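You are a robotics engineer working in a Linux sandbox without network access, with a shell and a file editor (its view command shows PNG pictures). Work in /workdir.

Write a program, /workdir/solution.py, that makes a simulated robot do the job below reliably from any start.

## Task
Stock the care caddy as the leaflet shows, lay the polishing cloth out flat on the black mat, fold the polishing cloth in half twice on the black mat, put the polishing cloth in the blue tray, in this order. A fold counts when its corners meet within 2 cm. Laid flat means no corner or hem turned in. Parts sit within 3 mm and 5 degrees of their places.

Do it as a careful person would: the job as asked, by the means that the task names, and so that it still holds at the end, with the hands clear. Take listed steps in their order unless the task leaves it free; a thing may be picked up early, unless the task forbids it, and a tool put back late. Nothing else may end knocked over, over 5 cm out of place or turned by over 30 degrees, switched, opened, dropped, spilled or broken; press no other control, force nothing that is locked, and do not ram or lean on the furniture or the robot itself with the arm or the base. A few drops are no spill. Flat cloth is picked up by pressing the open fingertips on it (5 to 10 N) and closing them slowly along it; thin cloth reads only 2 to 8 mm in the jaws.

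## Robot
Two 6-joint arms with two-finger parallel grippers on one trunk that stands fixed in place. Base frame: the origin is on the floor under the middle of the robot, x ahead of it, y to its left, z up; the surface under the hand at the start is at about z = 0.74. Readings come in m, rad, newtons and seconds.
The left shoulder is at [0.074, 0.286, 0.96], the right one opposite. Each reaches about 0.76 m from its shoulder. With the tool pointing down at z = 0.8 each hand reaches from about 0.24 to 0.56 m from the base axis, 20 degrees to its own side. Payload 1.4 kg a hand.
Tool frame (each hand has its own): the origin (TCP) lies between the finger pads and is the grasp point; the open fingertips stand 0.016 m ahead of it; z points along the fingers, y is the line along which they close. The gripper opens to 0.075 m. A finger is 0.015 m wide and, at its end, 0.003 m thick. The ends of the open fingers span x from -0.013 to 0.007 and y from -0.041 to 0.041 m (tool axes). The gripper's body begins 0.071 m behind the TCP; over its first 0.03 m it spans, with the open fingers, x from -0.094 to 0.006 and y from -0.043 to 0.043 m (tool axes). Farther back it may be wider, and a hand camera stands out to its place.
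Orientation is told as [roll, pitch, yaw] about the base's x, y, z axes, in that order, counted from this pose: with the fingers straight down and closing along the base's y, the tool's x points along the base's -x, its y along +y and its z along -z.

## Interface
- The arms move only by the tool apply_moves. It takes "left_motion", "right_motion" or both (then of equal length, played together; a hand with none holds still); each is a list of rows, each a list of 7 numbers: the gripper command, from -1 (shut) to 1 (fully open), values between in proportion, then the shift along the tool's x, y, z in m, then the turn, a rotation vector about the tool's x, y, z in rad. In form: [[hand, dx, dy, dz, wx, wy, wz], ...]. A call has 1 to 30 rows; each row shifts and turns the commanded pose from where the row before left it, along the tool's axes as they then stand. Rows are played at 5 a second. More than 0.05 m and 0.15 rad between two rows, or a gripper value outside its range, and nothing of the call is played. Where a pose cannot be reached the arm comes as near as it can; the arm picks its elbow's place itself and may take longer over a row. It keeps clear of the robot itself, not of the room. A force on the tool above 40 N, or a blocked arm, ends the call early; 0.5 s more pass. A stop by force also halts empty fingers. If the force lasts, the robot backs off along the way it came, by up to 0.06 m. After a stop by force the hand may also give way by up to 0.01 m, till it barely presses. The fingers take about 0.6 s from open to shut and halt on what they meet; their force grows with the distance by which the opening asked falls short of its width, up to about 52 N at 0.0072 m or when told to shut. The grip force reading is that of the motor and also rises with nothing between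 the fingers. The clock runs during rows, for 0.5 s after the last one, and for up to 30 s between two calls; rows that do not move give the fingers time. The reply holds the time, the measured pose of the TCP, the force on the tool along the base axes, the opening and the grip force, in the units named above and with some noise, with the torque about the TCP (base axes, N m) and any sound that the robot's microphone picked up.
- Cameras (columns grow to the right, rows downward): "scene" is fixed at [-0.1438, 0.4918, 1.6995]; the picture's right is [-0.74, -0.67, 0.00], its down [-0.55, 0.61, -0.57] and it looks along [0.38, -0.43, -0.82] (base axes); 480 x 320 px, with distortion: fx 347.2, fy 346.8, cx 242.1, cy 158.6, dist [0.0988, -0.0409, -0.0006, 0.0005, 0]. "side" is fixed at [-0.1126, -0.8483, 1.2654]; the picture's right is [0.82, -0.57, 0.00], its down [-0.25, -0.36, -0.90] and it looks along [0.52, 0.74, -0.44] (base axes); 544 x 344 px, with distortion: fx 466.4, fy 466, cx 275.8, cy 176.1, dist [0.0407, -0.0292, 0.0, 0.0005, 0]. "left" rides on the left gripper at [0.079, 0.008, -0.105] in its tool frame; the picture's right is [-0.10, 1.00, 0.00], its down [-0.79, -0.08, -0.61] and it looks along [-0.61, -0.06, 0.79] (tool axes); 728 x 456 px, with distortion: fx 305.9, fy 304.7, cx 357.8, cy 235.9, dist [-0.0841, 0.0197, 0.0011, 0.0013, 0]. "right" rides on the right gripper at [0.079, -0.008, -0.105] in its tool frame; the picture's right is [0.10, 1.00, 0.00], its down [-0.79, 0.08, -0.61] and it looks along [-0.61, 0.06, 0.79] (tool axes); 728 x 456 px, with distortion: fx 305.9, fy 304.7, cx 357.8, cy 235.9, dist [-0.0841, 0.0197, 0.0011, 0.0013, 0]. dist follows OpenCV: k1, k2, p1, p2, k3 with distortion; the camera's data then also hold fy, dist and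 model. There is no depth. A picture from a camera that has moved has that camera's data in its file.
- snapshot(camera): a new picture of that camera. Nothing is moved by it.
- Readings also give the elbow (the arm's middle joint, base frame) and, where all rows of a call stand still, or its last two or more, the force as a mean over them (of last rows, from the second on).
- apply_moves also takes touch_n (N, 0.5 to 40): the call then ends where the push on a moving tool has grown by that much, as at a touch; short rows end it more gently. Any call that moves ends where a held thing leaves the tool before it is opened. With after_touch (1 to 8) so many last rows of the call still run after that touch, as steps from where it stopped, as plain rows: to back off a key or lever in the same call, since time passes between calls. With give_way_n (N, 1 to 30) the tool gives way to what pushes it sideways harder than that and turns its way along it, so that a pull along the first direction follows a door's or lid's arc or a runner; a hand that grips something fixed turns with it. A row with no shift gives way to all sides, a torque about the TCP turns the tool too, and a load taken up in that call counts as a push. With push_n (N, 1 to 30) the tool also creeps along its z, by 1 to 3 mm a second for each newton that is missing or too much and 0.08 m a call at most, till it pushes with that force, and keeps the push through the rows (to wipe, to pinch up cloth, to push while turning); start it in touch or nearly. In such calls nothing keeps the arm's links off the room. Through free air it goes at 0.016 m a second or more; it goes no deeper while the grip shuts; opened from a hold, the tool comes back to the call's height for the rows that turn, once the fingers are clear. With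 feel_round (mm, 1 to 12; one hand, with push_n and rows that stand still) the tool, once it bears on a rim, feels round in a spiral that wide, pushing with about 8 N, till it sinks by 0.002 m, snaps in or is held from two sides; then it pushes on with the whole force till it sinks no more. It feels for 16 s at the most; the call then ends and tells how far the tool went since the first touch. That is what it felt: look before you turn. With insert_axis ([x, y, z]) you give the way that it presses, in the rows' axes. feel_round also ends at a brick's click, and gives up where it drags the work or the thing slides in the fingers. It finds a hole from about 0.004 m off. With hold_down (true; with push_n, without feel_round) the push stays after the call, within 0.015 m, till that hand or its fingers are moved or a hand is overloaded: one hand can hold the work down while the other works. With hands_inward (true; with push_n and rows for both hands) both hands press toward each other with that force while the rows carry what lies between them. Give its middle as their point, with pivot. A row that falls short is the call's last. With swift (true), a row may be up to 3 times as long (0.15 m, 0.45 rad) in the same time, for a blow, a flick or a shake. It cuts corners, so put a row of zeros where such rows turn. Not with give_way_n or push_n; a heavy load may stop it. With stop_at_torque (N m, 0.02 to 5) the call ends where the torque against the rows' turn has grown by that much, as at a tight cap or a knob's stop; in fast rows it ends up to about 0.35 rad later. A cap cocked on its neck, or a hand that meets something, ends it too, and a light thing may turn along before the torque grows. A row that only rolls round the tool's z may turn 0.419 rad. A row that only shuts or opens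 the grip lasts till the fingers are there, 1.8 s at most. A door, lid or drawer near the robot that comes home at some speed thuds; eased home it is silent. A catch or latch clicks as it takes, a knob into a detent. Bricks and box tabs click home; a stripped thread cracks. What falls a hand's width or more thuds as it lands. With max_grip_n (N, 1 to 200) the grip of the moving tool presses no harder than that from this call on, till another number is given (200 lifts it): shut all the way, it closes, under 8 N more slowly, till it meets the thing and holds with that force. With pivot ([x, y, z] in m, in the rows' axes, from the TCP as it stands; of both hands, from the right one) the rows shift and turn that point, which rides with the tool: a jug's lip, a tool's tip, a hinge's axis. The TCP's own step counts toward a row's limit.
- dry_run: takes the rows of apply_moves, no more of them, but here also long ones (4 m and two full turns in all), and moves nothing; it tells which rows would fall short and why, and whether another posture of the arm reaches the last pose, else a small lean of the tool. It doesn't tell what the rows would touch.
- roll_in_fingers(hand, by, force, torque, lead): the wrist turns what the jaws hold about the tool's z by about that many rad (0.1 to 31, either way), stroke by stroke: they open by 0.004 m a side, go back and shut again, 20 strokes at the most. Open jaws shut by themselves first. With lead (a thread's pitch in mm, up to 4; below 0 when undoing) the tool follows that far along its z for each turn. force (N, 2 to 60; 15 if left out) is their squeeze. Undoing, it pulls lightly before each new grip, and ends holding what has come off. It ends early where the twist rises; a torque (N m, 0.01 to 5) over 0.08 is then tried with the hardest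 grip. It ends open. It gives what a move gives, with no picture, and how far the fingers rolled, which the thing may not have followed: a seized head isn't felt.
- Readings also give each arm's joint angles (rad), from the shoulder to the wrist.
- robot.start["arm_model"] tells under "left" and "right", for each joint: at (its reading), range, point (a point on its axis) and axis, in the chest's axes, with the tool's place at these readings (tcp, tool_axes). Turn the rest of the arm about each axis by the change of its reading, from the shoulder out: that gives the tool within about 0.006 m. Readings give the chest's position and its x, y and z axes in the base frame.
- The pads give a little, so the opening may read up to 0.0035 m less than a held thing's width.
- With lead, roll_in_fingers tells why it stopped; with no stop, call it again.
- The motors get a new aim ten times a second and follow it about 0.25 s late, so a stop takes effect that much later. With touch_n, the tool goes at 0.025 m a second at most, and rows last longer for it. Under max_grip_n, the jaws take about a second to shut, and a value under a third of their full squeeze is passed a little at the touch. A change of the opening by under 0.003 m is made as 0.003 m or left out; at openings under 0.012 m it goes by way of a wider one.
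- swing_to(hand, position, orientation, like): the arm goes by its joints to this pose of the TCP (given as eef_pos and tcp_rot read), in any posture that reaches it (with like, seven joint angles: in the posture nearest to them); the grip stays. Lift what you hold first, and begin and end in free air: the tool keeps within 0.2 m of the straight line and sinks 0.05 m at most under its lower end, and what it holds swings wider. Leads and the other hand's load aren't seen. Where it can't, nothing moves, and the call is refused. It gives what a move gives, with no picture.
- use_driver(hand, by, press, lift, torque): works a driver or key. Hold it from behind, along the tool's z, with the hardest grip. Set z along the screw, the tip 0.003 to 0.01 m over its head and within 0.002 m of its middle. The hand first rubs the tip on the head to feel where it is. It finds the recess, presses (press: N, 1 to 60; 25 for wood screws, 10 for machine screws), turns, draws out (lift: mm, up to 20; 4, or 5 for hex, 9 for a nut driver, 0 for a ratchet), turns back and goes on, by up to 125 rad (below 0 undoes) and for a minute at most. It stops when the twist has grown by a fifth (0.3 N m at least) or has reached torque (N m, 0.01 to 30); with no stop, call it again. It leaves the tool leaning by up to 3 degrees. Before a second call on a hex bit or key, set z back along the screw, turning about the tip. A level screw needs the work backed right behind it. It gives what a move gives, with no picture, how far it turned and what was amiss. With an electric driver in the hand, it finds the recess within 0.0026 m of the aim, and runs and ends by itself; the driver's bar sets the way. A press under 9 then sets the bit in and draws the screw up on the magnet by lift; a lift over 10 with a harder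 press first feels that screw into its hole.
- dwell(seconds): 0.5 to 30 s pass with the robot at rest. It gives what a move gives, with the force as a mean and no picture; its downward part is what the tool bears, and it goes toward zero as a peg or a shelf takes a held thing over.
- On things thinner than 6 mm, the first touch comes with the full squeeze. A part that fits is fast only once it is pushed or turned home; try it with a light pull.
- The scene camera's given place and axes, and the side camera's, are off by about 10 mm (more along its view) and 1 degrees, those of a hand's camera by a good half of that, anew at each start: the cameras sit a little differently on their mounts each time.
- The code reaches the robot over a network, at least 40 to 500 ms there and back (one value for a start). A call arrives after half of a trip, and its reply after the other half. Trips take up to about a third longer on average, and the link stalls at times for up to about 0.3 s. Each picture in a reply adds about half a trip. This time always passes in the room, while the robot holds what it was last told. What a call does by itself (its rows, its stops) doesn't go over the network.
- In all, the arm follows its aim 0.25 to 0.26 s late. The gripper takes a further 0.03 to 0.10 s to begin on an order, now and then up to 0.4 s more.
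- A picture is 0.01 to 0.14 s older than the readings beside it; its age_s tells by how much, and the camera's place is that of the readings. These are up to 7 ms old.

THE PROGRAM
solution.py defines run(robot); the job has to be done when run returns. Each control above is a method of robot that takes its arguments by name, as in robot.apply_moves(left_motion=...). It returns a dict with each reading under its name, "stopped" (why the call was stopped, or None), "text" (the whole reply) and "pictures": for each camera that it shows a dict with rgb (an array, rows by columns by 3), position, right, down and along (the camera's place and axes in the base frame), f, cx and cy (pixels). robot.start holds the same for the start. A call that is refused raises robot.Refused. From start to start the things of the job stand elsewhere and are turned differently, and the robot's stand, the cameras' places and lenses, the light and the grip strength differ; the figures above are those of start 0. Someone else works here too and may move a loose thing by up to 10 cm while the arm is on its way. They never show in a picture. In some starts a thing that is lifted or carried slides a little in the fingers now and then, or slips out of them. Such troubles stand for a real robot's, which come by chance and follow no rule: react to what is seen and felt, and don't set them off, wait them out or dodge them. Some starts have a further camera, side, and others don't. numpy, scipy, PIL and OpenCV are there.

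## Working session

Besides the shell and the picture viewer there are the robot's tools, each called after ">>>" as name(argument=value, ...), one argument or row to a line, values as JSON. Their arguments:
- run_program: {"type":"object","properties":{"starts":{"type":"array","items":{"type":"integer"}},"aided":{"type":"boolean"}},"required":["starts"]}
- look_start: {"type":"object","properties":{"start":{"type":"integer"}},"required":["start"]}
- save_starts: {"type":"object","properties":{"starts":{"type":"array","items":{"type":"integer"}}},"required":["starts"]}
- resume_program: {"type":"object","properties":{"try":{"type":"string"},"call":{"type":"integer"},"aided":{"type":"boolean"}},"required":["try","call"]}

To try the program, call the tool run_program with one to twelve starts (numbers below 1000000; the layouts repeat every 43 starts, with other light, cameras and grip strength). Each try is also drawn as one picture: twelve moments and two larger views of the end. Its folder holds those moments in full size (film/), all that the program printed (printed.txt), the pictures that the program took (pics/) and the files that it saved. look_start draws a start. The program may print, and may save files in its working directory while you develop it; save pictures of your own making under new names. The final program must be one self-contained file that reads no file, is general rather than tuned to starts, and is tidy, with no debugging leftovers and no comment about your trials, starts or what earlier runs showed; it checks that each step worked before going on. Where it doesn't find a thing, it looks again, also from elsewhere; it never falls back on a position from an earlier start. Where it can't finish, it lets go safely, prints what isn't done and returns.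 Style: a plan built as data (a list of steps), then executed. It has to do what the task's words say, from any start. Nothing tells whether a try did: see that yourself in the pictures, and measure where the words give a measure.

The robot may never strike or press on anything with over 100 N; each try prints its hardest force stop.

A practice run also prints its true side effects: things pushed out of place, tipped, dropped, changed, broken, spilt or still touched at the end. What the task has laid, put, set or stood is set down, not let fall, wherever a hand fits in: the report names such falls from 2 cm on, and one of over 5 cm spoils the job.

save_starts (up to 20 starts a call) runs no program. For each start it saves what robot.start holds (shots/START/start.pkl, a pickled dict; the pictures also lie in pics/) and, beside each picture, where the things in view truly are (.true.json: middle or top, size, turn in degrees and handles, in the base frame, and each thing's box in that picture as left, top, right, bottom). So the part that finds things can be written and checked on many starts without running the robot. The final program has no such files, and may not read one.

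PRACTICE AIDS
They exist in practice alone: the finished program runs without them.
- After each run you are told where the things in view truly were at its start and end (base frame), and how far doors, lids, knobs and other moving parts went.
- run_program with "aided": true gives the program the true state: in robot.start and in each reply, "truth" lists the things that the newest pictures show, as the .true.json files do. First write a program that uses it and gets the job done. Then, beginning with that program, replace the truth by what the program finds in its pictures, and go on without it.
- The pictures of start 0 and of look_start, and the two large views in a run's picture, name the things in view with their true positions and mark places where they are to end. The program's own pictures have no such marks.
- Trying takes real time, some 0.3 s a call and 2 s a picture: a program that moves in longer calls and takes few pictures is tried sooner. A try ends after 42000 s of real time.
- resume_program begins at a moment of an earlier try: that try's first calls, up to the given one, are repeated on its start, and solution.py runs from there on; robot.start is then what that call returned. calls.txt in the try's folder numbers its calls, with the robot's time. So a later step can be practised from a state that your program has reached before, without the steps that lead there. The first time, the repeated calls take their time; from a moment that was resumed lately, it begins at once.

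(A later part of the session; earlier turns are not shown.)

```bash
cd /workdir && cat src/l_folding.py && cat dev/x_dev.py && cat dev/mk.sh && tail -5 dev/resume.txt
```

```text
def rolled(axes, toward, roll):
    """These axes, tipped so that the fingers point that way by this angle, or by each of several."""
    return rot(np.multiply.outer(roll, np.cross(toward, UP))) @ axes


class Folding(Spreading):
    """Folding the flat cloth twice, and putting it away."""

    # The way of the fingers as they lay the doubled cloth down, as (distance before the end, height, roll).
    LAYING = [(0.215, 0.18, 0.35), (0.215, 0.14, 0.7), (0.13, 0.11, 0.7), (0.07, 0.07, 0.6), (0.03, 0.032, 0.5), (0.0, 0.012, 0.4)]
    HEMS, HEM_WIDTH, HEM_INSET = {"left": [2, 3], "right": [0, 1]}, 0.038, 0.017
    EDGE_ROLL, JAWS = 1.05, 0.045

    def is_halved(self):
        quad = self.quad
        return self.on_mat() and quad.fill > 0.93 and 0.13 < quad.box.min() < 0.156 and 0.275 < quad.size[1] < 0.3

    def is_bundle(self):
        """Whether the cloth has about the shape that two folds give it."""
        return 0.015 < self.seen.area < 0.024 and self.quad.fill > 0.78 and self.quad.box.max() < 0.18

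    def is_quartered(self):
        return self.is_bundle() and self.on_mat() and self.quad.fill > 0.92 and self.quad.box.max() < 0.153

    def in_tray_axes(self, points):
        return apply(inverse(level_frame(self.cell.tray.place)), points)[..., :2]

    def is_over_tray(self):
        return self.is_bundle() and np.abs(self.in_tray_axes(self.seen.middle)).max() < 0.07

    def is_in_tray(self):
        return self.is_bundle() and np.abs(self.in_tray_axes(self.seen.outline)).max() < Tray.half[0] + 0.003

    def edge_middle(self, side, near, inward):
        """The middle of the cloth's edge near a point, from a close picture."""
        cloth, across = self.close_up(side, near + 0.04 * inward, 0.2), np.cross(UP, inward)
        offsets = cloth.outline[cloth.free] - near
        depth, aside = offsets @ inward, offsets @ across
        edge = (np.abs(aside) < 0.045) & (np.abs(depth) < 0.045)
        start = np.median(depth[edge]) if edge.sum() > 10 else np.nan
        ends = [(np.abs(depth - start - 0.05) < 0.028) & (sign * aside > 0.03) for sign in (-1, 1)]
        if min(end.sum() for end in ends) < 15:
            raise Hindered("the cloth is not where it was seen")
        right, left = [np.polyfit(depth[end] - start, aside[end], 1)[1] for end in ends]
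        return at_height(near + start * inward + (left + right) / 2 * across, MAT_Z)

    def let_slip(self, sides, way, wipe=0.038):
        """Opens the fingers a little, and draws them off the cloth's edge so that they lay it flat."""
        self.cell.set_grips(dict.fromkeys(sides, grip_for(0.018)), 3)
        self.cell.shift(dict.fromkeys(sides, wipe * way), speed=0.06)
        self.lift_off(sides)

    def hem_tracks(self, side, hem):
        """Tracks on which a hand lifts the cloth by the middle of a side hem, and lays it down square to the robot."""
        cell, quad, sign = self.cell, self.quad, self.hands[side].sign
        inward = level(quad.yaw - sign * math.pi / 2)
        point = at_height(hem + self.HEM_INSET * inward, MAT_Z)
        end = np.array([max(self.middle[0] - 0.135, 0.31), self.best_place()[1] + sign * (apart(point, quad.middle) + 0.005), MAT_Z])
        stations = [(point + rise * UP, quad.yaw, 0.0) for rise in (0.07, 0.13, 0.18)]
        stations += [(end + [back, 0, rise], 0.0, roll) for back, rise, roll in self.LAYING]
        tracks = []
        for askew, lean in itertools.product((0.0, 0.2, 0.4), (0.15, 0.27, 0.0)):
            turn = -sign * (math.pi / 2 - askew)
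            first = with_tips_at(point, tool_axes(quad.yaw + turn, lean))
            if cell.room_at(side, first, self.HEM_WIDTH) > 0.002:
                poses = [cell.leaning(side, spot, rolled(tool_axes(yaw + turn, lean), level(0.0), roll), width=0.01) for spot, yaw, roll in stations]
                if not any(pose is None for pose in poses):
                    tracks.append(Track(side, Grasp(point, inward), 3 * askew + abs(lean - 0.15), [first] + poses))
        return tracks

    def pinch_hems(self, tracks):
        """Each hand pinches its hem in the middle; one that misses tries again."""
        self.hover({track.side: track.poses[0] for track in tracks}, self.HEM_WIDTH, 0.11)
        for _ in range(3):
            poses = {}
            for track in tracks:
                middle = self.edge_middle(track.side, track.grasp.point, track.grasp.inward)
                poses[track.side] = with_tips_at(middle + self.HEM_INSET * track.grasp.inward, track.poses[0][:3, :3])
            held = self.pinch(poses, self.HEM_WIDTH, self.FORCE, 0.022)
            tracks = [track for track in tracks if track.side not in held]
            if not tracks:
                return
            self.cell.move({track.side: self.cell.above(track.side, track.poses[0], 0.09) for track in tracks},
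                           {track.side: grip_for(self.HEM_WIDTH) for track in tracks}, rest=2)
        raise Hindered("the cloth did not come up in the fingers")

    def fold_once(self):
        """Both hands lift the cloth by the middles of its side hems, and lay it down with the fold toward the robot."""
        team = self.pick(self.teams({side: self.hem_tracks(side, self.quad.corners[self.HEMS[side]].mean(axis=0)) for side in SIDES}, 8))
        self.pinch_hems(team); stage(self, SIDES, 'pinched')
        spare = (apart(*[self.cell.tips(side) for side in SIDES]) - apart(*[track.grasp.point for track in team])) / 2
        ways = {track.side: [shifted(pose, -spare * track.grasp.inward) for pose in track.poses[1:]] for track in team}
        for a, b in itertools.pairwise([0] + STOPS + [9]): self.carry({s: w[a:b] for s, w in ways.items()}); stage(self, SIDES, f'lay{b}')
        self.let_slip(SIDES, level(math.pi))

    def tilted(self, points, inward, roll, leans=(0.17, 0.35, 0.0, 0.52, -0.17), width=0.02):
        """The left hand's axes, rolled toward inward by as nearly this much as it can, with which it can be at all these points."""
        changes, leans = np.radians(np.arange(-45, 61, 5)), np.array(leans)
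        axes = np.array([rolled(tool_axes(heading(inward) + math.pi / 2, lean), inward, roll + changes) for lean in leans])
        fitting = np.all([self.cell.room_at("left", with_tips_at(point, axes), width) > 0.003 for point in np.atleast_2d(points)], axis=0)
        if not fitting.any():
            raise Hindered("the hands cannot get at the cloth there")
        costs = np.abs(changes) + 0.6 * np.abs(leans - leans[0])[:, None]
        return axes[fitting][np.argmin(costs[fitting])]

    def sight_corner(self, side, i):
        """A corner of the cloth, as this hand's camera shows it from where it is."""
        near = self.quad.corners[i]
        corner = self.close_up(side, near, 0.12).corner(near, self.quad.inwards[i], 0.033)
        if corner is None:
            raise Hindered("the cloth is not where it was seen")
        say('   corner', i, I(corner - near), 'less truth', nearest_truth(corner))
        return at_height(corner, MAT_Z)

    @staticmethod
    def astride(edge, axes, width):
        """The pose with these axes whose lower fingertip is at this point."""
        return with_tips_at(edge - (width / 2 + 0.003) * axes[:, 1], axes)

    def lift_fold(self, ahead, inward):
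        """The right hand pinches the fold near the cloth's left end, and holds it up, leaning out of the left hand's way."""
        cell, yaw, offset = self.cell, heading(-inward), 0.028 * inward + 0.018 * ahead
        point = at_height(self.quad.corners[3] + offset, MAT_Z)
        axes = tool_axes(yaw, np.nan_to_num(self.on_table("right", point, [yaw], 0.042)[0], nan=0.7))
        self.hover({"right": with_tips_at(point, axes)}, 0.042, 0.09)
        if not self.pinch({"right": with_tips_at(self.sight_corner("right", 3) + offset, axes)}, 0.042, self.FORCE, 0.015):
            raise Hindered("the cloth did not come up in the fingers")
        stage(self, ['right'], 'pinched')
        cell.move({"right": with_tips_at(at_height(cell.tips("right"), MAT_Z + 0.045) + 0.008 * ahead, tool_axes(yaw, 0.75))}, speed=0.08, rest=1)

    def take_corner(self, ahead, inward, lean):
        """The left hand's lower finger goes under the lifted edge and along it to the far corner, where the hand shuts on both layers."""
        cell, near = self.cell, at_height(self.quad.corners[2], MAT_Z + 0.005)
        leans = lean + np.array([0, -0.17, 0.17, -0.35])
        axes = self.tilted([near - back * ahead + depth * inward + 0.022 * UP for back in (0.03, 0.08) for depth in (-0.01, 0.035)], inward, self.EDGE_ROLL, leans, self.JAWS)
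        cell.travel({"left": self.astride(near - 0.02 * ahead - 0.035 * inward + 0.085 * UP, axes, self.JAWS)}, {"left": self.JAWS}, rest=1)
        tag('st lifted'); corner = self.tip_in(self.close_up("left", near), near, ahead - inward); tag('do')
        say('   tip', I(corner - near), 'less truth', nearest_truth(corner), 'axes', axes[:, 2].round(2))
        edge = at_height(corner, MAT_Z + 0.004) - BESIDE * ahead
        entry = edge - ((edge - cell.tips("right")) @ ahead - 0.04) * ahead
        cell.move({"left": [self.astride(entry - 0.03 * inward + rise * UP, axes, self.JAWS) for rise in (0.04, 0.002)]}, speed=0.12, rest=1)
        cell.move({"left": [self.astride(point + DEEP * inward, axes, self.JAWS) for point in (entry, edge + 0.004 * UP)]}, speed=0.06, rest=1)
        stage(self, ['left'], 'slid'); cell.set_grips({"left": -1.0}, 6)
        cell.set_grips({"right": grip_for(0.03)}, 3)
        cell.shift({"right": -0.06 * cell.pose("right")[:3, 2]}, persist=True)
        cell.travel({"right": cell.home("right")}); stage(self, ['left'], 'freed')
        if not self.holds("left"):
            raise Hindered("the cloth's edge did not come between the fingers")
        return edge

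    def arc(self, start, ahead, inward, lean, angles):
        """Poses that carry the cloth's left end from this point round its middle."""
        poses = []
        for angle in np.radians(angles):
            reach = 0.126 * (1 - 0.12 * math.sin(2 * angle) ** 2 if angle < math.pi / 2 else 0.98)
            point = start + (0.139 - reach * math.cos(angle)) * inward + 0.6 * reach * math.sin(angle) * UP
            roll = np.clip(math.pi / 2 - angle - 0.6 * math.sin(angle), ROLL if angle > 2.3 else 0.0, self.EDGE_ROLL)
            poses.append(with_tips_at(point, self.tilted(point, inward, roll, lean + np.array([0, 0.17, -0.17]))))
        return poses

    def fold_again(self):
        """The left hand takes the halved cloth's far left corner, and turns that half over onto the other like a page."""
        ahead, inward = level(self.quad.yaw), level(self.quad.yaw - math.pi / 2)
        landing = 0.014 * UP - (BESIDE + SHRINK) * ahead - SHORT * inward
        axes = self.tilted(at_height(self.quad.corners[1], MAT_Z) + landing + 0.012 * inward, inward, ROLL)
        lean = math.asin(axes[:, 2] @ ahead)
        self.lift_fold(ahead, inward)
        start = self.take_corner(ahead, inward, lean)
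        self.carry({"left": self.arc(start, ahead, inward, lean, [20, 35, 50, 65, 80, 95])}, 0.1); stage(self, ["left"], 'top')
        self.finish(landing, axes, ahead, inward, lean)

    def finish(self, landing, axes, ahead, inward, lean):
        self.mem = dict(axes=axes, ahead=ahead, inward=inward, lean=lean); checkpoint(self.cell, self)
        end = self.sight_corner("left", 1) + landing
        way = self.arc(at_height(end - 0.26 * inward, MAT_Z + 0.004), ahead, inward, lean, [110, 125, 140, 152])
        self.carry({"left": way + [with_tips_at(end + 0.01 * UP - 0.004 * inward, axes), with_tips_at(end, axes)]}, 0.1); stage(self, ["left"], 'placed')
        release(self, inward)

    def take_edge(self, edge, inward):
        """Slides the left hand's lower finger under the folded cloth's rounded edge, and shuts the other on it."""
        cell = self.cell
        axes = self.tilted([edge + depth * inward + 0.022 * UP for depth in (-0.01, 0.025)], inward, self.EDGE_ROLL, width=self.JAWS)
        over, before, under = [self.astride(edge + depth * inward + rise * UP, axes, self.JAWS)
                               for depth, rise in ((-0.03, 0.04), (-0.02, 0.003), (0.013, 0.001))]
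        cell.travel({"left": over}, {"left": self.JAWS})
        cell.move({"left": before}, speed=0.12, rest=1)
        cell.rig.trim(["left"]); stage(self, ["left"], 'before')
        cell.move({"left": under}, speed=0.06, rest=1); stage(self, ["left"], 'under')
        cell.set_grips({"left": -1.0}, 6); stage(self, ["left"], 'shut')
        if not self.holds("left"):
            cell.move({"left": over}, {"left": grip_for(self.JAWS)})
            raise Hindered("the cloth's edge did not come between the fingers")

    def find_tray(self):
        view = self.cell.look_at("left", self.cell.tray.place, 0.04, 0.26)
        self.cell.tray = self.cell.find(Tray, "left", [view], ndimage.binary_dilation(view.cached(clothiness) > 0.7, iterations=4))
        return view

    def find_in_tray(self):
        view = self.find_tray()
        self.seen = self.look_round(at_height(self.cell.tray.place, MAT_Z), [view])
        if self.seen.area < 0.006 or not self.seen.free.all():
            return self.find()
        self.quad = Quad(self.seen)

    def centre_in_tray(self):
        middle = at_height(self.cell.tray.place, MAT_Z)
        off = (self.seen.middle - middle) * [1, 1, 0]
        self.drag(["left"], self.seen.middle - 0.035 * unit(off), -off)

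    def put_away(self):
        """The left hand takes the folded cloth by its second fold, and draws it over the rim into the tray."""
        cell, quad = self.cell, self.quad
        self.find_tray()
        inward, beside = level(quad.yaw - math.pi / 2), (quad.corners[3] - quad.corners[2]) / 2
        point = at_height(quad.corners[2] + beside, MAT_Z + 0.01)
        self.hover({"left": with_tips_at(point, self.tilted(point, inward, 0.0))}, 0.07, 0.09)
        fold = self.sight_corner("left", 2) + beside
        along = level(wrap(cell.tray.place[2], math.pi / 2) + math.pi / 2)
        end = at_height(cell.tray.place, MAT_Z) + 0.06 * along
        stations = [(fold + 0.02 * inward + 0.045 * UP, inward, 0.9)] + [(end - back * along + rise * UP, -along, roll) for back, rise, roll in (
            (0.15, 0.055, 0.6), (0.05, 0.05, 0.3), (0.0, 0.03, 0.2), (0.0, 0.018, 0.2))]
        way = [with_tips_at(point, self.tilted(point, toward, roll)) for point, toward, roll in stations]
        self.take_edge(fold, inward)
        self.carry({"left": way[:2]}, 0.1); stage(self, ["left"], 'rim')
        self.carry({"left": way[2:]}, 0.1); stage(self, ["left"], 'in')
        cell.set_grips({"left": grip_for(0.03)}, 3)
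        self.lift_off(["left"])

I = lambda v: str((np.array(v)*1000).round().astype(int).tolist()).replace(' ', '')
def corners(): return np.array(TR()['own_corners'])
def label(g):
    if not isinstance(g, Grasp) or not TR(): return g if not isinstance(g, Grasp) else '?'
    d = np.linalg.norm((corners() - g.tip)[:, :2], axis=1); return f"{np.argmin(d)}{'' if np.sort(d)[1] > 0.035 else '+'}" if d.min() < 0.022 else '-'
def short_trace(): return ' | '.join(l.strip()[-70:] for l in traceback.format_exc().splitlines() if ('File' in l and 'solution' in l) or 'Error' in l)[-500:]
def state(h, t):
    if h.quad is None: return
    k = corners(); D = np.linalg.norm(k[:, None]-k[None], axis=2); f, q = h.seen, h.quad; more = ''
    if f.area > 0.06 or t[0] != 'S':
        ids = [int(np.argmin(np.linalg.norm(k-p, axis=1))) for p in q.corners]
        more = f"sides {I(q.sides)} fill {q.fill:.3f} dent {I(q.dent)} yaw {math.degrees(q.yaw):.0f} "
        if t[0] == 'S': more += f"off {I((q.middle-h.best_place())[:2])} miss {I(q.missing)} blunt {I(q.blunt)} true {I([(k[i]-p)@w for i, p, w in zip(ids, q.corners, q.inwards)])} z {I(k[ids, 2]-0.744)}"
        else: more += f"box {I(q.box)} mat {int(h.on_mat())} " + (f"at {I(k - np.r_[k.mean(0)[:2], MAT_Z])} MAX {D.max()*1000:.0f} xy {np.linalg.norm((k[:, None]-k[None])[..., :2], axis=2).max()*1000:.0f}" if D.max() < 0.12 else "MEET " + str({f'{i}{j}': int(D[i, j]*1000) for i in range(4) for j in range(i) if D[i, j] < 0.12}).replace(' ', '').replace("'", '') + f" z {I(k[:, 2] - MAT_Z)}")
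        if t[0] == 'T': more += f" tray {I(np.abs(h.in_tray_axes(f.outline)).max(0))} mid {I(h.in_tray_axes(f.middle))} top {TR()['top_z']}"
    say('STATE', t, f"open {TR()['lies_open']} area {f.area:.4f}", more); checkpoint(h.cell, h)
def checkpoint(c, h=None):
    os.makedirs('ck', exist_ok=True)
    st = {k: v for k, v in c.rig.robot.start.items() if k != 'pictures'}
    if not os.path.exists('ck/start.pkl'): pickle.dump(dict(st, pictures={s: c.rig.robot.start['pictures'][s] for s in SIDES}), open('ck/start.pkl', 'wb'))
    more = dict(things={n: (type(t).__name__, t.__dict__) for n, t in c.room.things.items()}, tray=c.tray.place, caddy=c.caddy.place)
    if h is not None and hasattr(h, 'mem'): more['h'] = dict(mem=h.mem, quad=h.quad)
    k = _STATE['stocking']; more['loose'] = [p.name for p in k.loose]; more['poses'] = {p.name: v for p, v in k.poses.items()}
    pickle.dump(dict(hands={s: {k: v for k, v in h.__dict__.items() if k != 'arm'} for s, h in c.hands.items()}, errors={s: a.errors for s, a in c.arms.items()},
                     sightings=pickle.dumps([]), mat=c.mat.place, truth=dict(_STATE['truth']), calls=_STATE['calls'], **more), open(f"ck/{_STATE['calls']}.pkl", 'wb'))
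def parts_by_truth(c):
    for p in PARTS:
        if TR(p.name): c.room.things[p.name] = p.post(standing(at_height(TR(p.name)['centre'], TR(p.name)['foot_top_z'][0])))
_KINDS = {'lay the': 'S', 'find the polishing': 'S', 'fold the polishing cloth in half again': 'G', 'fold the': 'F', 'put the': 'T'}
def kind(step): return next((v for k, v in _KINDS.items() if step.name.startswith(k)), None)
def begin(step):
    _STATE['n'] = _STATE.get('n', -1) + (kind(step) is not None); _STATE['label'] = f"{kind(step)}{_STATE['n']}" if kind(step) else ''
    tag(('over ' if step.name.startswith('find the pol') else 'do ') + _STATE['label'] if kind(step) else 'survey' if step.name.startswith('find') else 'stock')
def tag(t): _STATE['tag'] = 'over ' + _STATE['label'] if t == 'over' else t
def after(step):
    if kind(step) and TR(): state(_STATE['cloth'], _STATE['label'])
    elif not kind(step) and _STATE['cell'].caddy is not None: checkpoint(_STATE['cell'])
_WORDS = next((l.split()[1:] for l in open('/workdir/dev/resume.txt') if l.strip() and l.split()[0] == os.path.basename(os.getcwd())[:3]), [])
def first_step(plan):
    c, h, k = _STATE['cell'], plan[6].actions[0][1].__self__, plan[1].put_down.__self__; _STATE.update(cloth=h, stocking=k)
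    if _WORDS == ['cloth']:
        tag('survey'); c.survey(); parts_by_truth(c); return 6
    if not _WORDS: return 0
    d = pickle.load(open(f'/workdir/runs/{_WORDS[0]}/ck/{_WORDS[1]}.pkl', 'rb'))
    for s in SIDES: 'probe' in _WORDS[2] or c.hands[s].__dict__.update(d['hands'][s]); c.arms[s].errors = d['errors'][s]
    c.mat, c.tray, c.caddy = Mat(d['mat']), Tray(d['tray']), Caddy(d['caddy']); _STATE['truth'] = d['truth']; _STATE['calls'] = d['calls']
    for n, (cls, x) in d['things'].items(): t = globals()[cls].__new__(globals()[cls]); t.__dict__.update(x); c.room.things[n] = t
    h.__dict__.update(d.get('h', {}))
    if 'loose' in d: k.loose = [p for p in PARTS if p.name in d['loose']]; k.poses = {p: d['poses'][p.name] for p in PARTS if p.name in d['poses']}
    def look(t='S'): _STATE['label'] = t + 'r'; tag('over'); h.find_in_tray() if t == 'T' else h.find(); state(h, t + 'r'); tag('do')
    def upto(n): del plan[n:]
    for n in ' '.join(_WORDS[2:]).split(';'):
        try: result = eval(n, dict(globals(), c=c, h=h, k=k, look=look, plan=plan, upto=upto))
        except Exception: say('ERROR', short_trace()); result = None
    return result if type(result) is int else len(plan)
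def probe(h, places):
    c = h.cell; x, y, _ = h.middle
    c.travel({side: c.stance(side, [max(x - 0.06, 0.27), y + hand.sign * 0.21, 1.06], -hand.sign * 0.9) for side, hand in h.hands.items()}, dict.fromkeys(SIDES, OPEN_WIDTH), rest=1)
    class Done(Exception): pass
    def stop(poses, *a): raise Done(str({s: (round(math.degrees(heading(p[:3, 1]))) - 90, round(math.degrees(math.acos(-p[2, 2])))) for s, p in poses.items()}))
    h.hover = stop
    for dx, dy, yaw in places:
        q = h.quad = Quad.__new__(Quad); q.yaw = math.radians(yaw); q.middle = h.best_place() + [dx, dy, 0.003]
        q.corners = q.middle + 0.2 * level(q.yaw + np.radians([-135, -45, 45, 135]))
        try: h.fold_once()
        except Done as e: say('ok', dx, dy, yaw, e)
        except Hindered as e: say('no', dx, dy, yaw)
STOPS, BESIDE, SHRINK, SHORT, WATCH, DEEP, ROLL, MODE = [], 0.024, 0.012, 0.034, True, 0.022, 0.35, 'C'
def nearest_truth(p):
    if not TR(): return ''
    d = p - corners(); return [I(x) for x in d[np.argsort(np.linalg.norm(d, axis=1))[:2]]]
def release(h, inward):
    cell, hand = h.cell, h.hands['left']
    if MODE == 'A': return h.let_slip(['left'], inward)
    y = cell.pose('left')[:3, 1]
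    cell.rig.play({'left': [(shifted(hand.goal, -w/2*y), grip_for(w)) for w in (0.012, 0.025, 0.038, 0.05, 0.05)]}) and cell.set_grips({'left': grip_for(0.05)}, 3)
    stage(h, ['left'], 'opened')
    if MODE == 'D': cell.shift({'left': 0.035*inward}, speed=0.06); stage(h, ['left'], 'wiped')
    h.lift_off(['left'])
def again(h):
    m = h.mem; h.finish(0.014*UP*HIGH - (BESIDE + SHRINK)*m['ahead'] - SHORT*m['inward'], m['axes'], m['ahead'], m['inward'], m['lean'])
HIGH = 1.0
def stage(h, sides, name):
    if not TR() or not WATCH: return
    t = _STATE['tag']; tag('st ' + name); [h.cell.look(s) for s in sides[:1]]; tag(t); k = corners(); o = np.mean([h.cell.tips(s) for s in sides], axis=0)
    say('   ST', name, *[f'{i}:' + I(k[i] - at_height(o, MAT_Z)) for i in range(4)], 'z', I(o[2] - MAT_Z), 'w', I([h.hands[s].width*10 for s in sides]), 'top', I(TR()['top_z'] - MAT_Z), 'F', h.hands[sides[0]].force.round(0))
def knob(**k): globals().update(k)
_run = run
def run(robot):
    robot = Spy(robot)
    if len(_WORDS) > 1: robot.start = pickle.load(open(f'/workdir/runs/{_WORDS[0]}/ck/start.pkl', 'rb'))
    try: _run(robot)
    except Exception: say('CRASH', short_trace())
    say('END')
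#!/bin/bash
cd /workdir; cat src/*.py "$@" > solution.py; python3 -m py_compile solution.py && wc -l solution.py; date
139 135_start5 155 look('F');knob(BESIDE=0.048,SHRINK=0.008,KEEP=1.0,HUMP_TO=0.024,DEEP=0.023,CLEAR=0.002,SHORT=0.028);h.fold_again();look('G')
140 135_start5 155 look('F');rockhump(h,'left');rockhump(h,'right',F=18.0)
141 135_start5 155 look('F');arch2(h);look('G')
142 135_start5 155 look('F');lift2(h);look('G')
143 135_start5 155 look('F');lift2(h);look('G')
```

```bash
cd /workdir && cat src/h_cloth_hands.py
```

```text
class Grasp:
    """A place to pinch the cloth, the way into the cloth from there, and the tip that it was measured from."""

    def __init__(self, point, inward, tip=None):
        self.point, self.inward, self.tip = np.array(point, float), inward, tip


class Track:
    """One hand's way with the cloth: its poses from the pinch on, and how far it turns on the way."""

    def __init__(self, side, grasp, cost, poses, turn=0.0):
        self.side, self.grasp, self.cost, self.poses, self.turn = side, grasp, cost, poses, turn
        self.bulk = None

    def inward(self):
        return rot(self.turn * UP) @ self.grasp.inward


class ClothHands:
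    """Finding the cloth, and pinching, sliding and releasing it."""

    WIDTH, FORCE, DEPTH = 0.045, 7.0, 0.026
    ROUNDS, LEVEL = 2, 1.0

    def __init__(self, cell):
        self.cell, self.hands = cell, cell.hands
        self.seen = self.quad = None

    @property
    def middle(self):
        return at_height(self.cell.mat.place, MAT_Z)

    def on_ground(self, point):
        return at_height(point, self.cell.ground(point))

    def footprint(self, views, centre, half, step=0.001):
        things, walls = [[thing for name, thing in self.cell.room.things.items() if name in names] for names in ([*HOLES, "caddy"], ["leaflet"])]
        return Footprint(views, centre, half, self.cell.ground(centre) + 0.003, things, step, walls)

    def close_up(self, side, centre, half=0.1):
        return self.footprint([self.cell.look(side)], centre, half)

    @staticmethod
    def tip_in(cloth, near, outward, within=0.045):
        tip = cloth.outermost(near, outward, within)
        if tip is None:
            raise Hindered("the cloth is not where it was seen")
        return tip

    def view_of_mat(self, side):
        """A picture, set right by the mat's edges where it shows them."""
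        view, mat = self.cell.look(side), self.cell.mat
        cloth = ndimage.binary_dilation(view.cached(clothiness) > 0.7, iterations=6)
        seen = sight(view, mat, mat.place, (10, 5, 3), [0.008] * 3 + [0.015] * 3, cloth)
        if seen and seen[2] > 0.6:
            view.pose = view.tool @ nudge(seen[0]) @ view.mount
        return view

    def look_round(self, centre, views):
        """The cloth near this point, from as many more pictures as it takes to see all its edge."""
        side = "left" if centre[1] > self.middle[1] else "right"
        for back, yaw in [(0.16, -0.35), (0.13, 0.45), (0.05, -1.1), (0.05, 1.1)]:
            views = views + [self.cell.look_at(side, centre, back, 0.22, yaw)]
            cloth = self.footprint(views, centre, 0.26)
            if len(views) > 1 and cloth.free.all():
                break
        return cloth

    def find(self):
        """Looks for the cloth on the mat, and round the mat if it is not there."""
        cell, (x, y, _) = self.cell, self.middle
        with contextlib.suppress(Hindered):
            cell.travel({side: cell.stance(side, [max(x - 0.06, 0.27), y + hand.sign * 0.21, 1.06], -hand.sign * 0.9)
                         for side, hand in self.hands.items()}, dict.fromkeys(SIDES, OPEN_WIDTH), rest=1)
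        views = [self.view_of_mat(side) for side in SIDES]
        rough = self.footprint(views, self.middle, 0.56, 0.004)
        places = [rough.middle] * bool(rough.area > 0.006) + list(self.middle + [[0.12, 0.36, 0], [-0.1, 0.36, 0], [0, -0.3, 0], [-0.15, 0, 0]])
        for place in places:
            on_mat = cell.ground(place) == MAT_Z
            self.seen = self.footprint(views, place, 0.28)
            if not (on_mat and self.seen.area > 0.006 and self.seen.free.all()):
                self.seen = self.look_round(place, views * on_mat)
            if self.seen.area > 0.006:
                self.quad = Quad(self.seen)
                return
        raise Trouble("the polishing cloth was not found")

    def on_mat(self):
        return bool(np.all(np.abs(apply(inverse(level_frame(self.cell.mat.place)), self.seen.outline)[:, :2]) < MAT_HALF))

    def holds(self, side):
        return self.hands[side].grip < -0.9 and 0.0005 < self.hands[side].width < 0.03

    def on_table(self, side, points, yaws, width):
        """For each yaw, the least lean (nan if there is none) at which both fingertips can stand on this point, or on each of several."""
        leans, fitting = np.radians([0, 8, 16, -8, 24, 32, -16, 40]), True
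        for point in np.atleast_2d(points):
            poses = with_tips_at(point, tool_axes(np.asarray(yaws, float)[:, None], leans))
            beyond = shifted(poses, 0.025 * UP + 0.012 * level(self.cell.radial(side, point)))
            fitting &= (self.cell.room_at(side, poses, width + 0.005) > 0.002) & (self.cell.room_at(side, beyond, width) > 0.002)
        return np.where(fitting.any(axis=1), leans[fitting.argmax(axis=1)], np.nan)

    def options(self, side, points, ridge, width=WIDTH):
        """Ways to set the fingers on these points, as (cost, yaw, lean); best with the ridge between them along that heading."""
        radial = self.cell.radial(side, np.atleast_2d(points)[0])
        yaws = radial + wrap(ridge - radial + np.radians(np.arange(0, 360, 15)))
        return sorted((0.5 * abs(wrap(yaw - ridge, math.pi)) + 0.8 * abs(lean) + 0.1 * abs(yaw - radial), yaw, lean)
                      for yaw, lean in zip(yaws, self.on_table(side, points, yaws, width)) if np.isfinite(lean))

    def along(self, side, stations, yaw, lean, turn):
        """Poses through stations (point, share of the turn done); the last stands on the table. None if out of reach."""
        poses = []
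        for point, share in stations[:-1]:
            poses.append(self.cell.leaning(side, point, tool_axes(yaw + share * turn, lean * max(0.0, 1 - 2 * share))))
            if poses[-1] is None:
                return None
        end = stations[-1][0]
        last = self.on_table(side, end, [yaw + turn], 0.03)[0]
        if np.isfinite(last):
            return poses + [with_tips_at(end, tool_axes(yaw + turn, last))]
        last = self.cell.leaning(side, end + 0.008 * UP, tool_axes(yaw + turn), width=0.03)
        return None if last is None else poses + [last]

    def track(self, side, grasp, option, stations, turn=0.0):
        cost, yaw, lean = option
        poses = self.along(side, stations, yaw, lean, turn) if stations else []
        if poses is None:
            return None
        poses = [with_tips_at(grasp.point, tool_axes(yaw, lean))] + poses
        return Track(side, grasp, cost + 0.8 * math.acos(min(1.0, -poses[-1][2, 2])) + 3 * abs(poses[-1][2, 1]), poses, turn)

    def teams(self, tracks, count=3):
        """The cheapest few choices (cost, a track for each hand that has any) in which the arms keep clear of each other."""
        waiting = {side: [Track(side, None, 0.0, [self.cell.home(side)])] for side in SIDES if side not in tracks}
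        pairs = itertools.product(*[filter(None, {**tracks, **waiting}[side]) for side in SIDES])
        found = []
        for pair in sorted(pairs, key=lambda pair: pair[0].cost + pair[1].cost):
            for track in pair:
                track.bulk = track.bulk or self.cell.bulk_at(track.side, track.poses, self.WIDTH)
            if between(pair[0].bulk, pair[1].bulk).min() > 0.012:
                found.append((pair[0].cost + pair[1].cost, [track for track in pair if track.grasp]))
                if len(found) == count:
                    break
        return found

    def pick(self, teams, width=WIDTH):
        """The cheapest of these teams that the robot itself lets through."""
        for _, team in sorted(teams, key=lambda team: team[0])[:8]:
            closer = {track.side: [0, -0.015 * self.hands[track.side].sign * (len(team) - 1), 0] for track in team}
            if self.cell.can({track.side: [shifted(track.poses[0], closer[track.side])] + track.poses for track in team}, width):
                return team
        raise Hindered("the hands cannot get at the cloth there")

    def hover(self, poses, width, height=0.065):
        """Brings the fingers over these poses at that width; a hand with none goes home."""
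        cell = self.cell
        goals = {side: cell.above(side, poses[side], height) if side in poses else cell.home(side) for side in SIDES}
        cell.travel(goals, dict.fromkeys(poses, width), rest=1)

    def approach(self, poses):
        """Brings the fingertips exactly over these poses, close above the cloth."""
        self.cell.move({side: [raised(pose, 0.018), raised(pose, 0.009)] for side, pose in poses.items()}, speed=0.12, rest=1)
        self.cell.rig.trim(list(poses))

    def press(self, poses, force):
        """Sets the fingertips down at these poses, and leans on both alike with about this force."""
        self.approach(poses)
        self.cell.move(poses, speed=0.12, rest=2)
        for _ in range(self.ROUNDS):
            goals = {}
            for side, pose in poses.items():
                hand, now = self.hands[side], self.cell.pose(side)
                over = hand.force[2] - force
                turn = rot(self.LEVEL * (rotvec(pose[:3, :3] @ now[:3, :3].T) @ now[:3, 0]) * now[:3, 0])
                goals[side] = with_tips_at(tips_of(hand.goal) + np.clip(over / (1200 if over > 0 else 450), -0.012, 0.012) * UP, turn @ hand.goal[:3, :3])
            self.cell.rig.go(goals, rest=1)

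    def touch(self, poses, force):
        """Lets the shut fingertips creep down at these poses till they bear on the cloth."""
        self.approach(poses)
        self.cell.move({side: raised(pose, 0.002) for side, pose in poses.items()}, speed=0.12)
        self.cell.rig.play({side: [(self.hands[side].goal, -1.0)] * 4 for side in poses}, push_n=force)

    def pinch(self, poses, width=WIDTH, force=FORCE, lift=0.04):
        """Presses the open fingertips on the cloth, closes them and lifts a little. Returns the hands that hold it."""
        cell, hands = self.cell, {side: self.hands[side] for side in poses}
        self.press(poses, force)
        grips = [grip_for(w) for w in np.linspace(width, 0.006, round(width / 0.009))] + [-1.0]
        for _ in range(2):
            if not cell.rig.play({side: [(hand.goal, grip) for grip in grips if grip <= max(hand.grip, -1.0)] for side, hand in hands.items()}):
                break
        cell.move({side: cell.above(side, pose, lift) for side, pose in poses.items()}, dict.fromkeys(poses, -1.0), speed=0.12, persist=True)
        return [side for side in poses if self.holds(side)]

    def carry(self, ways, speed=0.13):
        """Takes the hands through these poses, and on past any that they cannot quite reach."""
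        while self.cell.move(ways, speed=speed, persist=True) and self.cell.rig.legs_left:
            ways = {side: way[-self.cell.rig.legs_left:] for side, way in ways.items()}

    def lower(self, sides):
        """Brings those of these hands that hold the cloth in the air over the mat, and down."""
        cell, ways = self.cell, {}
        for side in sides:
            point = cell.tips(side)
            if self.holds(side) and point[2] > MAT_Z + 0.03:
                spot = np.clip(point, np.maximum(self.middle - 0.16, [0.3, -1, 0]), self.middle + 0.16)
                ways[side] = [cell.stance(side, at_height(spot, z), heading(cell.pose(side)[:3, 1]) - math.pi / 2) for z in (point[2], MAT_Z + 0.008)]
        if ways:
            self.carry(ways)

    def lift_off(self, sides):
        self.cell.move({side: self.cell.above(side, self.cell.pose(side), 0.06) for side in sides}, persist=True)

    def let_go(self, inwards, width=WIDTH, wipe=0.0):
        """Opens the fingers on the table, the inner one staying where it is; wipes outward by so much, and lifts them."""
        cell, paths = self.cell, {}
        self.lower(inwards)
        for side, inward in inwards.items():
            closing = cell.pose(side)[:3, 1] * [1, 1, 0]
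            away = -width / 2 * (closing @ inward) * closing
            paths[side] = [(shifted(self.hands[side].goal, share * away), grip_for(share * width)) for share in (0.25, 0.5, 0.75, 1, 1)]
        if cell.rig.play(paths):
            cell.set_grips(dict.fromkeys(inwards, grip_for(width)), 3)
        if wipe:
            cell.shift({side: 0.006 * UP - wipe * inward for side, inward in inwards.items()}, speed=0.06)
        self.lift_off(inwards)

    def put_down(self):
        """Lowers whatever the hands hold to the mat, and opens them."""
        holding = [side for side in SIDES if self.holds(side)]
        if holding:
            self.let_go(dict.fromkeys(holding, np.zeros(3)))

    def strokes(self, side, start, end, yaw=None):
        """Tracks on which the shut fingertips slide along the table from start to end, best at this yaw."""
        return [Track(side, Grasp(start, unit(start - end)), cost, [with_tips_at(point, tool_axes(yaw, lean)) for point in (start, end)])
                for cost, yaw, lean in self.options(side, [start, end], self.cell.radial(side, start) if yaw is None else yaw, 0.01)[:9]]

    def slide(self, team, force=4.0):
        """Presses the shut fingertips on the cloth and draws it along their tracks."""
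        self.hover({track.side: track.poses[0] for track in team}, 0.0, 0.035)
        self.touch({track.side: track.poses[0] for track in team}, force)
        self.cell.shift({track.side: (track.poses[1] - track.poses[0])[:3, 3] for track in team}, speed=0.06, push_n=force)
        self.lift_off([track.side for track in team])

    def drag(self, sides, start, by):
        """One of these hands draws the cloth along from a point."""
        start = at_height(start, MAT_Z)
        self.slide(self.pick([team for side in sides for team in self.teams({side: self.strokes(side, start, start + by)})], 0.0))
```

```bash
cd /workdir && cat src/m_plan.py && cat dev/x_h.py dev/x_v.py dev/x_smoke.py; cat dev/hooks.py
```

```text
def always():
    return True


@dataclasses.dataclass
class Step:
    """A step of the job. Each try does the first of its actions whose condition holds, and then looks."""

    name: str
    actions: list
    done: Callable
    tries: int
    look: Callable = always
    put_down: Callable = always
    fall_back: "Step" = None


def make_plan(cell):
    stocking, cloth = Stocking(cell), Folding(cell)
    flat = Step("lay the polishing cloth out flat on the black mat", [(always, cloth.spread)],
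                cloth.is_flat, 32, cloth.find, cloth.put_down)
    return [
        Step("find the black mat, the care caddy and the blue tray", [(always, cell.survey)], lambda: cell.caddy is not None, 2),
        *[Step(f"stand the {part.name} in its hole in the care caddy", [(always, partial(stocking.stock, part))],
               partial(stocking.has_stocked, part), 9, put_down=stocking.put_down) for part in PARTS],
        Step("find the polishing cloth", [(always, cloth.find)], lambda: cloth.quad is not None, 2),
        flat,
        Step("fold the polishing cloth in half", [(cloth.is_flat, cloth.fold_once)],
             cloth.is_halved, 2, cloth.find, cloth.put_down, flat),
        Step("fold the polishing cloth in half again", [(cloth.is_halved, cloth.fold_again)],
             cloth.is_quartered, 4, cloth.find, cloth.put_down, flat),
        Step("put the polishing cloth in the blue tray", [(cloth.is_over_tray, cloth.centre_in_tray), (cloth.is_bundle, cloth.put_away)],
             cloth.is_in_tray, 4, cloth.find_in_tray, cloth.put_down, flat),
        Step("draw the hands clear", [(always, cell.withdraw)], cell.is_withdrawn, 2),
    ]


def carry_out(step, mishaps):
    """Tries a step till it is seen to be done; true if it is."""
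    for _ in range(step.tries):
        action = next((action for applies, action in step.actions if applies()), None)
        if step.done() or action is None:
            break
        begin(step)
        try:
            action()
        except mishaps as mishap:
            print(f"{step.name}: {mishap}"); say('MISHAP', mishap, short_trace() if not isinstance(mishap, Trouble) else '')
            step.put_down()
        tag('over'); step.look(); after(step)
    return step.done()


def run(robot):
    cell = Cell(robot)
    plan, mishaps = make_plan(cell), (Trouble, robot.Refused, ValueError, IndexError)
    index, fresh_starts = first_step(plan), 4
    try:
        while index < len(plan):
            step = plan[index]
            if carry_out(step, mishaps):
                index += 1
            elif step.fall_back and fresh_starts:
                index, fresh_starts = plan.index(step.fall_back), fresh_starts - 1; say('FALL BACK')
            else:
                raise Trouble("a step could not be finished")
    except mishaps as mishap:
        print(f"Stopped, since {mishap}. Not done: " + "; ".join(step.name for step in plan[index:-1])); say('STOPPED', mishap, short_trace())
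        with contextlib.suppress(*mishaps):
            plan[index].put_down()
            cell.withdraw()
class Late(BaseException): pass
_begin = begin
def begin(step):
    if time.time() - _STATE['t0'] > LIMIT: raise Late()
    _begin(step)
def once(step, action, mishaps):
    begin(step)
    try: action()
    except mishaps as m: say('MISHAP', m, short_trace() if not isinstance(m, Trouble) else ''); step.put_down()
    tag('over'); step.look(); after(step)
def cycles(robot):
    cell = Cell(robot); plan, mishaps = make_plan(cell), (Trouble, robot.Refused, ValueError, IndexError)
    first_step(plan); h = _STATE['cloth']; start = int(os.getcwd().split('start')[-1])
    try:
        carry_out(plan[6], mishaps); n = 0
        while time.time() - _STATE['t0'] < AGAIN or n == 0:
            if not carry_out(plan[7], mishaps): break
            if not carry_out(plan[8], mishaps): say('F1 FAILED'); continue
            second(h, plan, mishaps, start, n); n += 1
    except Late: say('LATE')
_run = cycles
LIMIT, AGAIN = 3300, 1900
def second(h, plan, mishaps, start, n):
    h.RIDGE_FIRST = (STARTS.index(start) + n) % 2 == 0
    once(plan[9], h.fold_again, mishaps); say('   quartered', h.is_quartered())
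    if h.is_bundle():
        once(plan[9], h.square_up, mishaps); say('   quartered', h.is_quartered())
    if h.is_bundle(): carry_out(plan[10], mishaps)
STARTS = [0, 3, 4, 5, 6, 8, 9, 10, 12, 14, 16, 31]
def smoke(robot):
    cell = Cell(robot); plan = make_plan(cell); global _WORDS; _WORDS = ['cloth']; first_step(plan); h = _STATE['cloth']
    def put(c, a, b):
        _STATE['fake'] = np.array(c[:2]) + np.array([[-a, -b], [a, -b], [a, b], [-a, b]]); tag('over'); h.find(); say(I(h.quad.size), I(h.quad.middle))
    h.find_tray = lambda: None; m = h.best_place(); put(m, .143, .143); h.fold_once()
    c = [max(h.middle[0] - 0.135, 0.31) + 0.06, m[1]]; put(c, .073, .143); h.fold_again()
    put([c[0], c[1] - 0.07], .073, .073); h.put_away(); say('OK')
_run = smoke

# ---------------- development hooks ----------------
import pickle, time, os, sys, traceback
np.set_printoptions(precision=3, suppress=True, linewidth=200)
_LOG = open('log.txt', 'w')
_STATE = dict(calls=0, truth={}, t0=time.time(), shots=0, t=0, label='G', was='')
def say(*a):
    print(f"[{_STATE['calls']} t{_STATE['t']} r{time.time()-_STATE['t0']:.0f}]", *a, file=_LOG, flush=True)
def TR(name='polishing cloth'):
    return _STATE['truth'].get(name)
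class Spy:
    def __init__(self, robot):
        self._r = robot; self.start = robot.start; self.Refused = robot.Refused
        _STATE['truth'].update({t['name']: t for t in robot.start.get('truth', [])})
    def __getattr__(self, name):
        f = getattr(self._r, name)
        def call(**kw):
            r = f(**kw); _STATE['calls'] += 1; _STATE['t'] = r.get('t', _STATE['t'])
            _STATE['truth'].update({t['name']: t for t in r.get('truth', [])})
            odd = {k: v for k, v in r.items() if k not in ('text', 'truth', 'pictures', 't', 'taken') and not k.startswith(('left_', 'right_', 'chest')) and 'joints allow' not in k and k != 'stops so far' and v is not None}
            if odd and name != 'dry_run': say('   note', name, {k: v for k, v in kw.items() if 'motion' not in k}, str(odd)[:330])
            if name == 'dry_run' and 'short' in r['text']: print(_STATE['calls'], 'DRY', {k: v for k, v in odd.items()}, file=_CALLS, flush=True)
            return r
        return call
    def __getstate__(self): return dict(start=self.start)
    def __setstate__(self, d): self.__dict__.update(d); self._r = None
_look = Cell.look
def _spy_look(self, side, *a, **k):
    v = _look(self, side, *a, **k); _STATE['shots'] += 1
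    os.makedirs('views', exist_ok=True)
    v.name = f"{_STATE['calls']:03d}_{side}"
    d = {k: x for k, x in v.__dict__.items() if k not in ('images', 'hidden', 'rgb')}
    d['png'] = cv2.imencode('.png', v.rgb)[1]; d['hid'] = np.packbits(v.hidden); d['truth'] = dict(_STATE['truth']); d['tag'] = _STATE.get('tag')
    d['tools'] = {s: self.pose(s) for s in SIDES}; d['widths'] = {s: self.hands[s].width for s in SIDES}; d['mat'] = None if self.mat is None else self.mat.place
    pickle.dump(d, open(f'views/{v.name}.pkl', 'wb'))
    return v
Cell.look = _spy_look
def tag(t): _STATE['tag'] = t
_CALLS = open('calls.log', 'w')
_take = Rig.take
def _spy_take(self, reply):
    r = _take(self, reply); c = _STATE.get('cell')
    if c: print(_STATE['calls'], _STATE['t'], sys._getframe(2).f_code.co_name, *[f"{s[0]} tips {((c.tips(s) - MAT_Z*UP)*1000).round().astype(int).tolist()} aim {((h.aim - h.pose)[:3, 3]*1000).round().astype(int).tolist()} F {h.force.round(1).tolist()} w {h.width*1000:.1f} tilt {c.pose(s)[2, 1]*1000:.0f} |".replace(', ', ',') for s, h in self.hands.items()], file=_CALLS, flush=True)
    return r
Rig.take = _spy_take
_cell = Cell.__init__
def _spy_cell(self, robot): _cell(self, robot); _STATE['cell'] = self
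Cell.__init__ = _spy_cell
```

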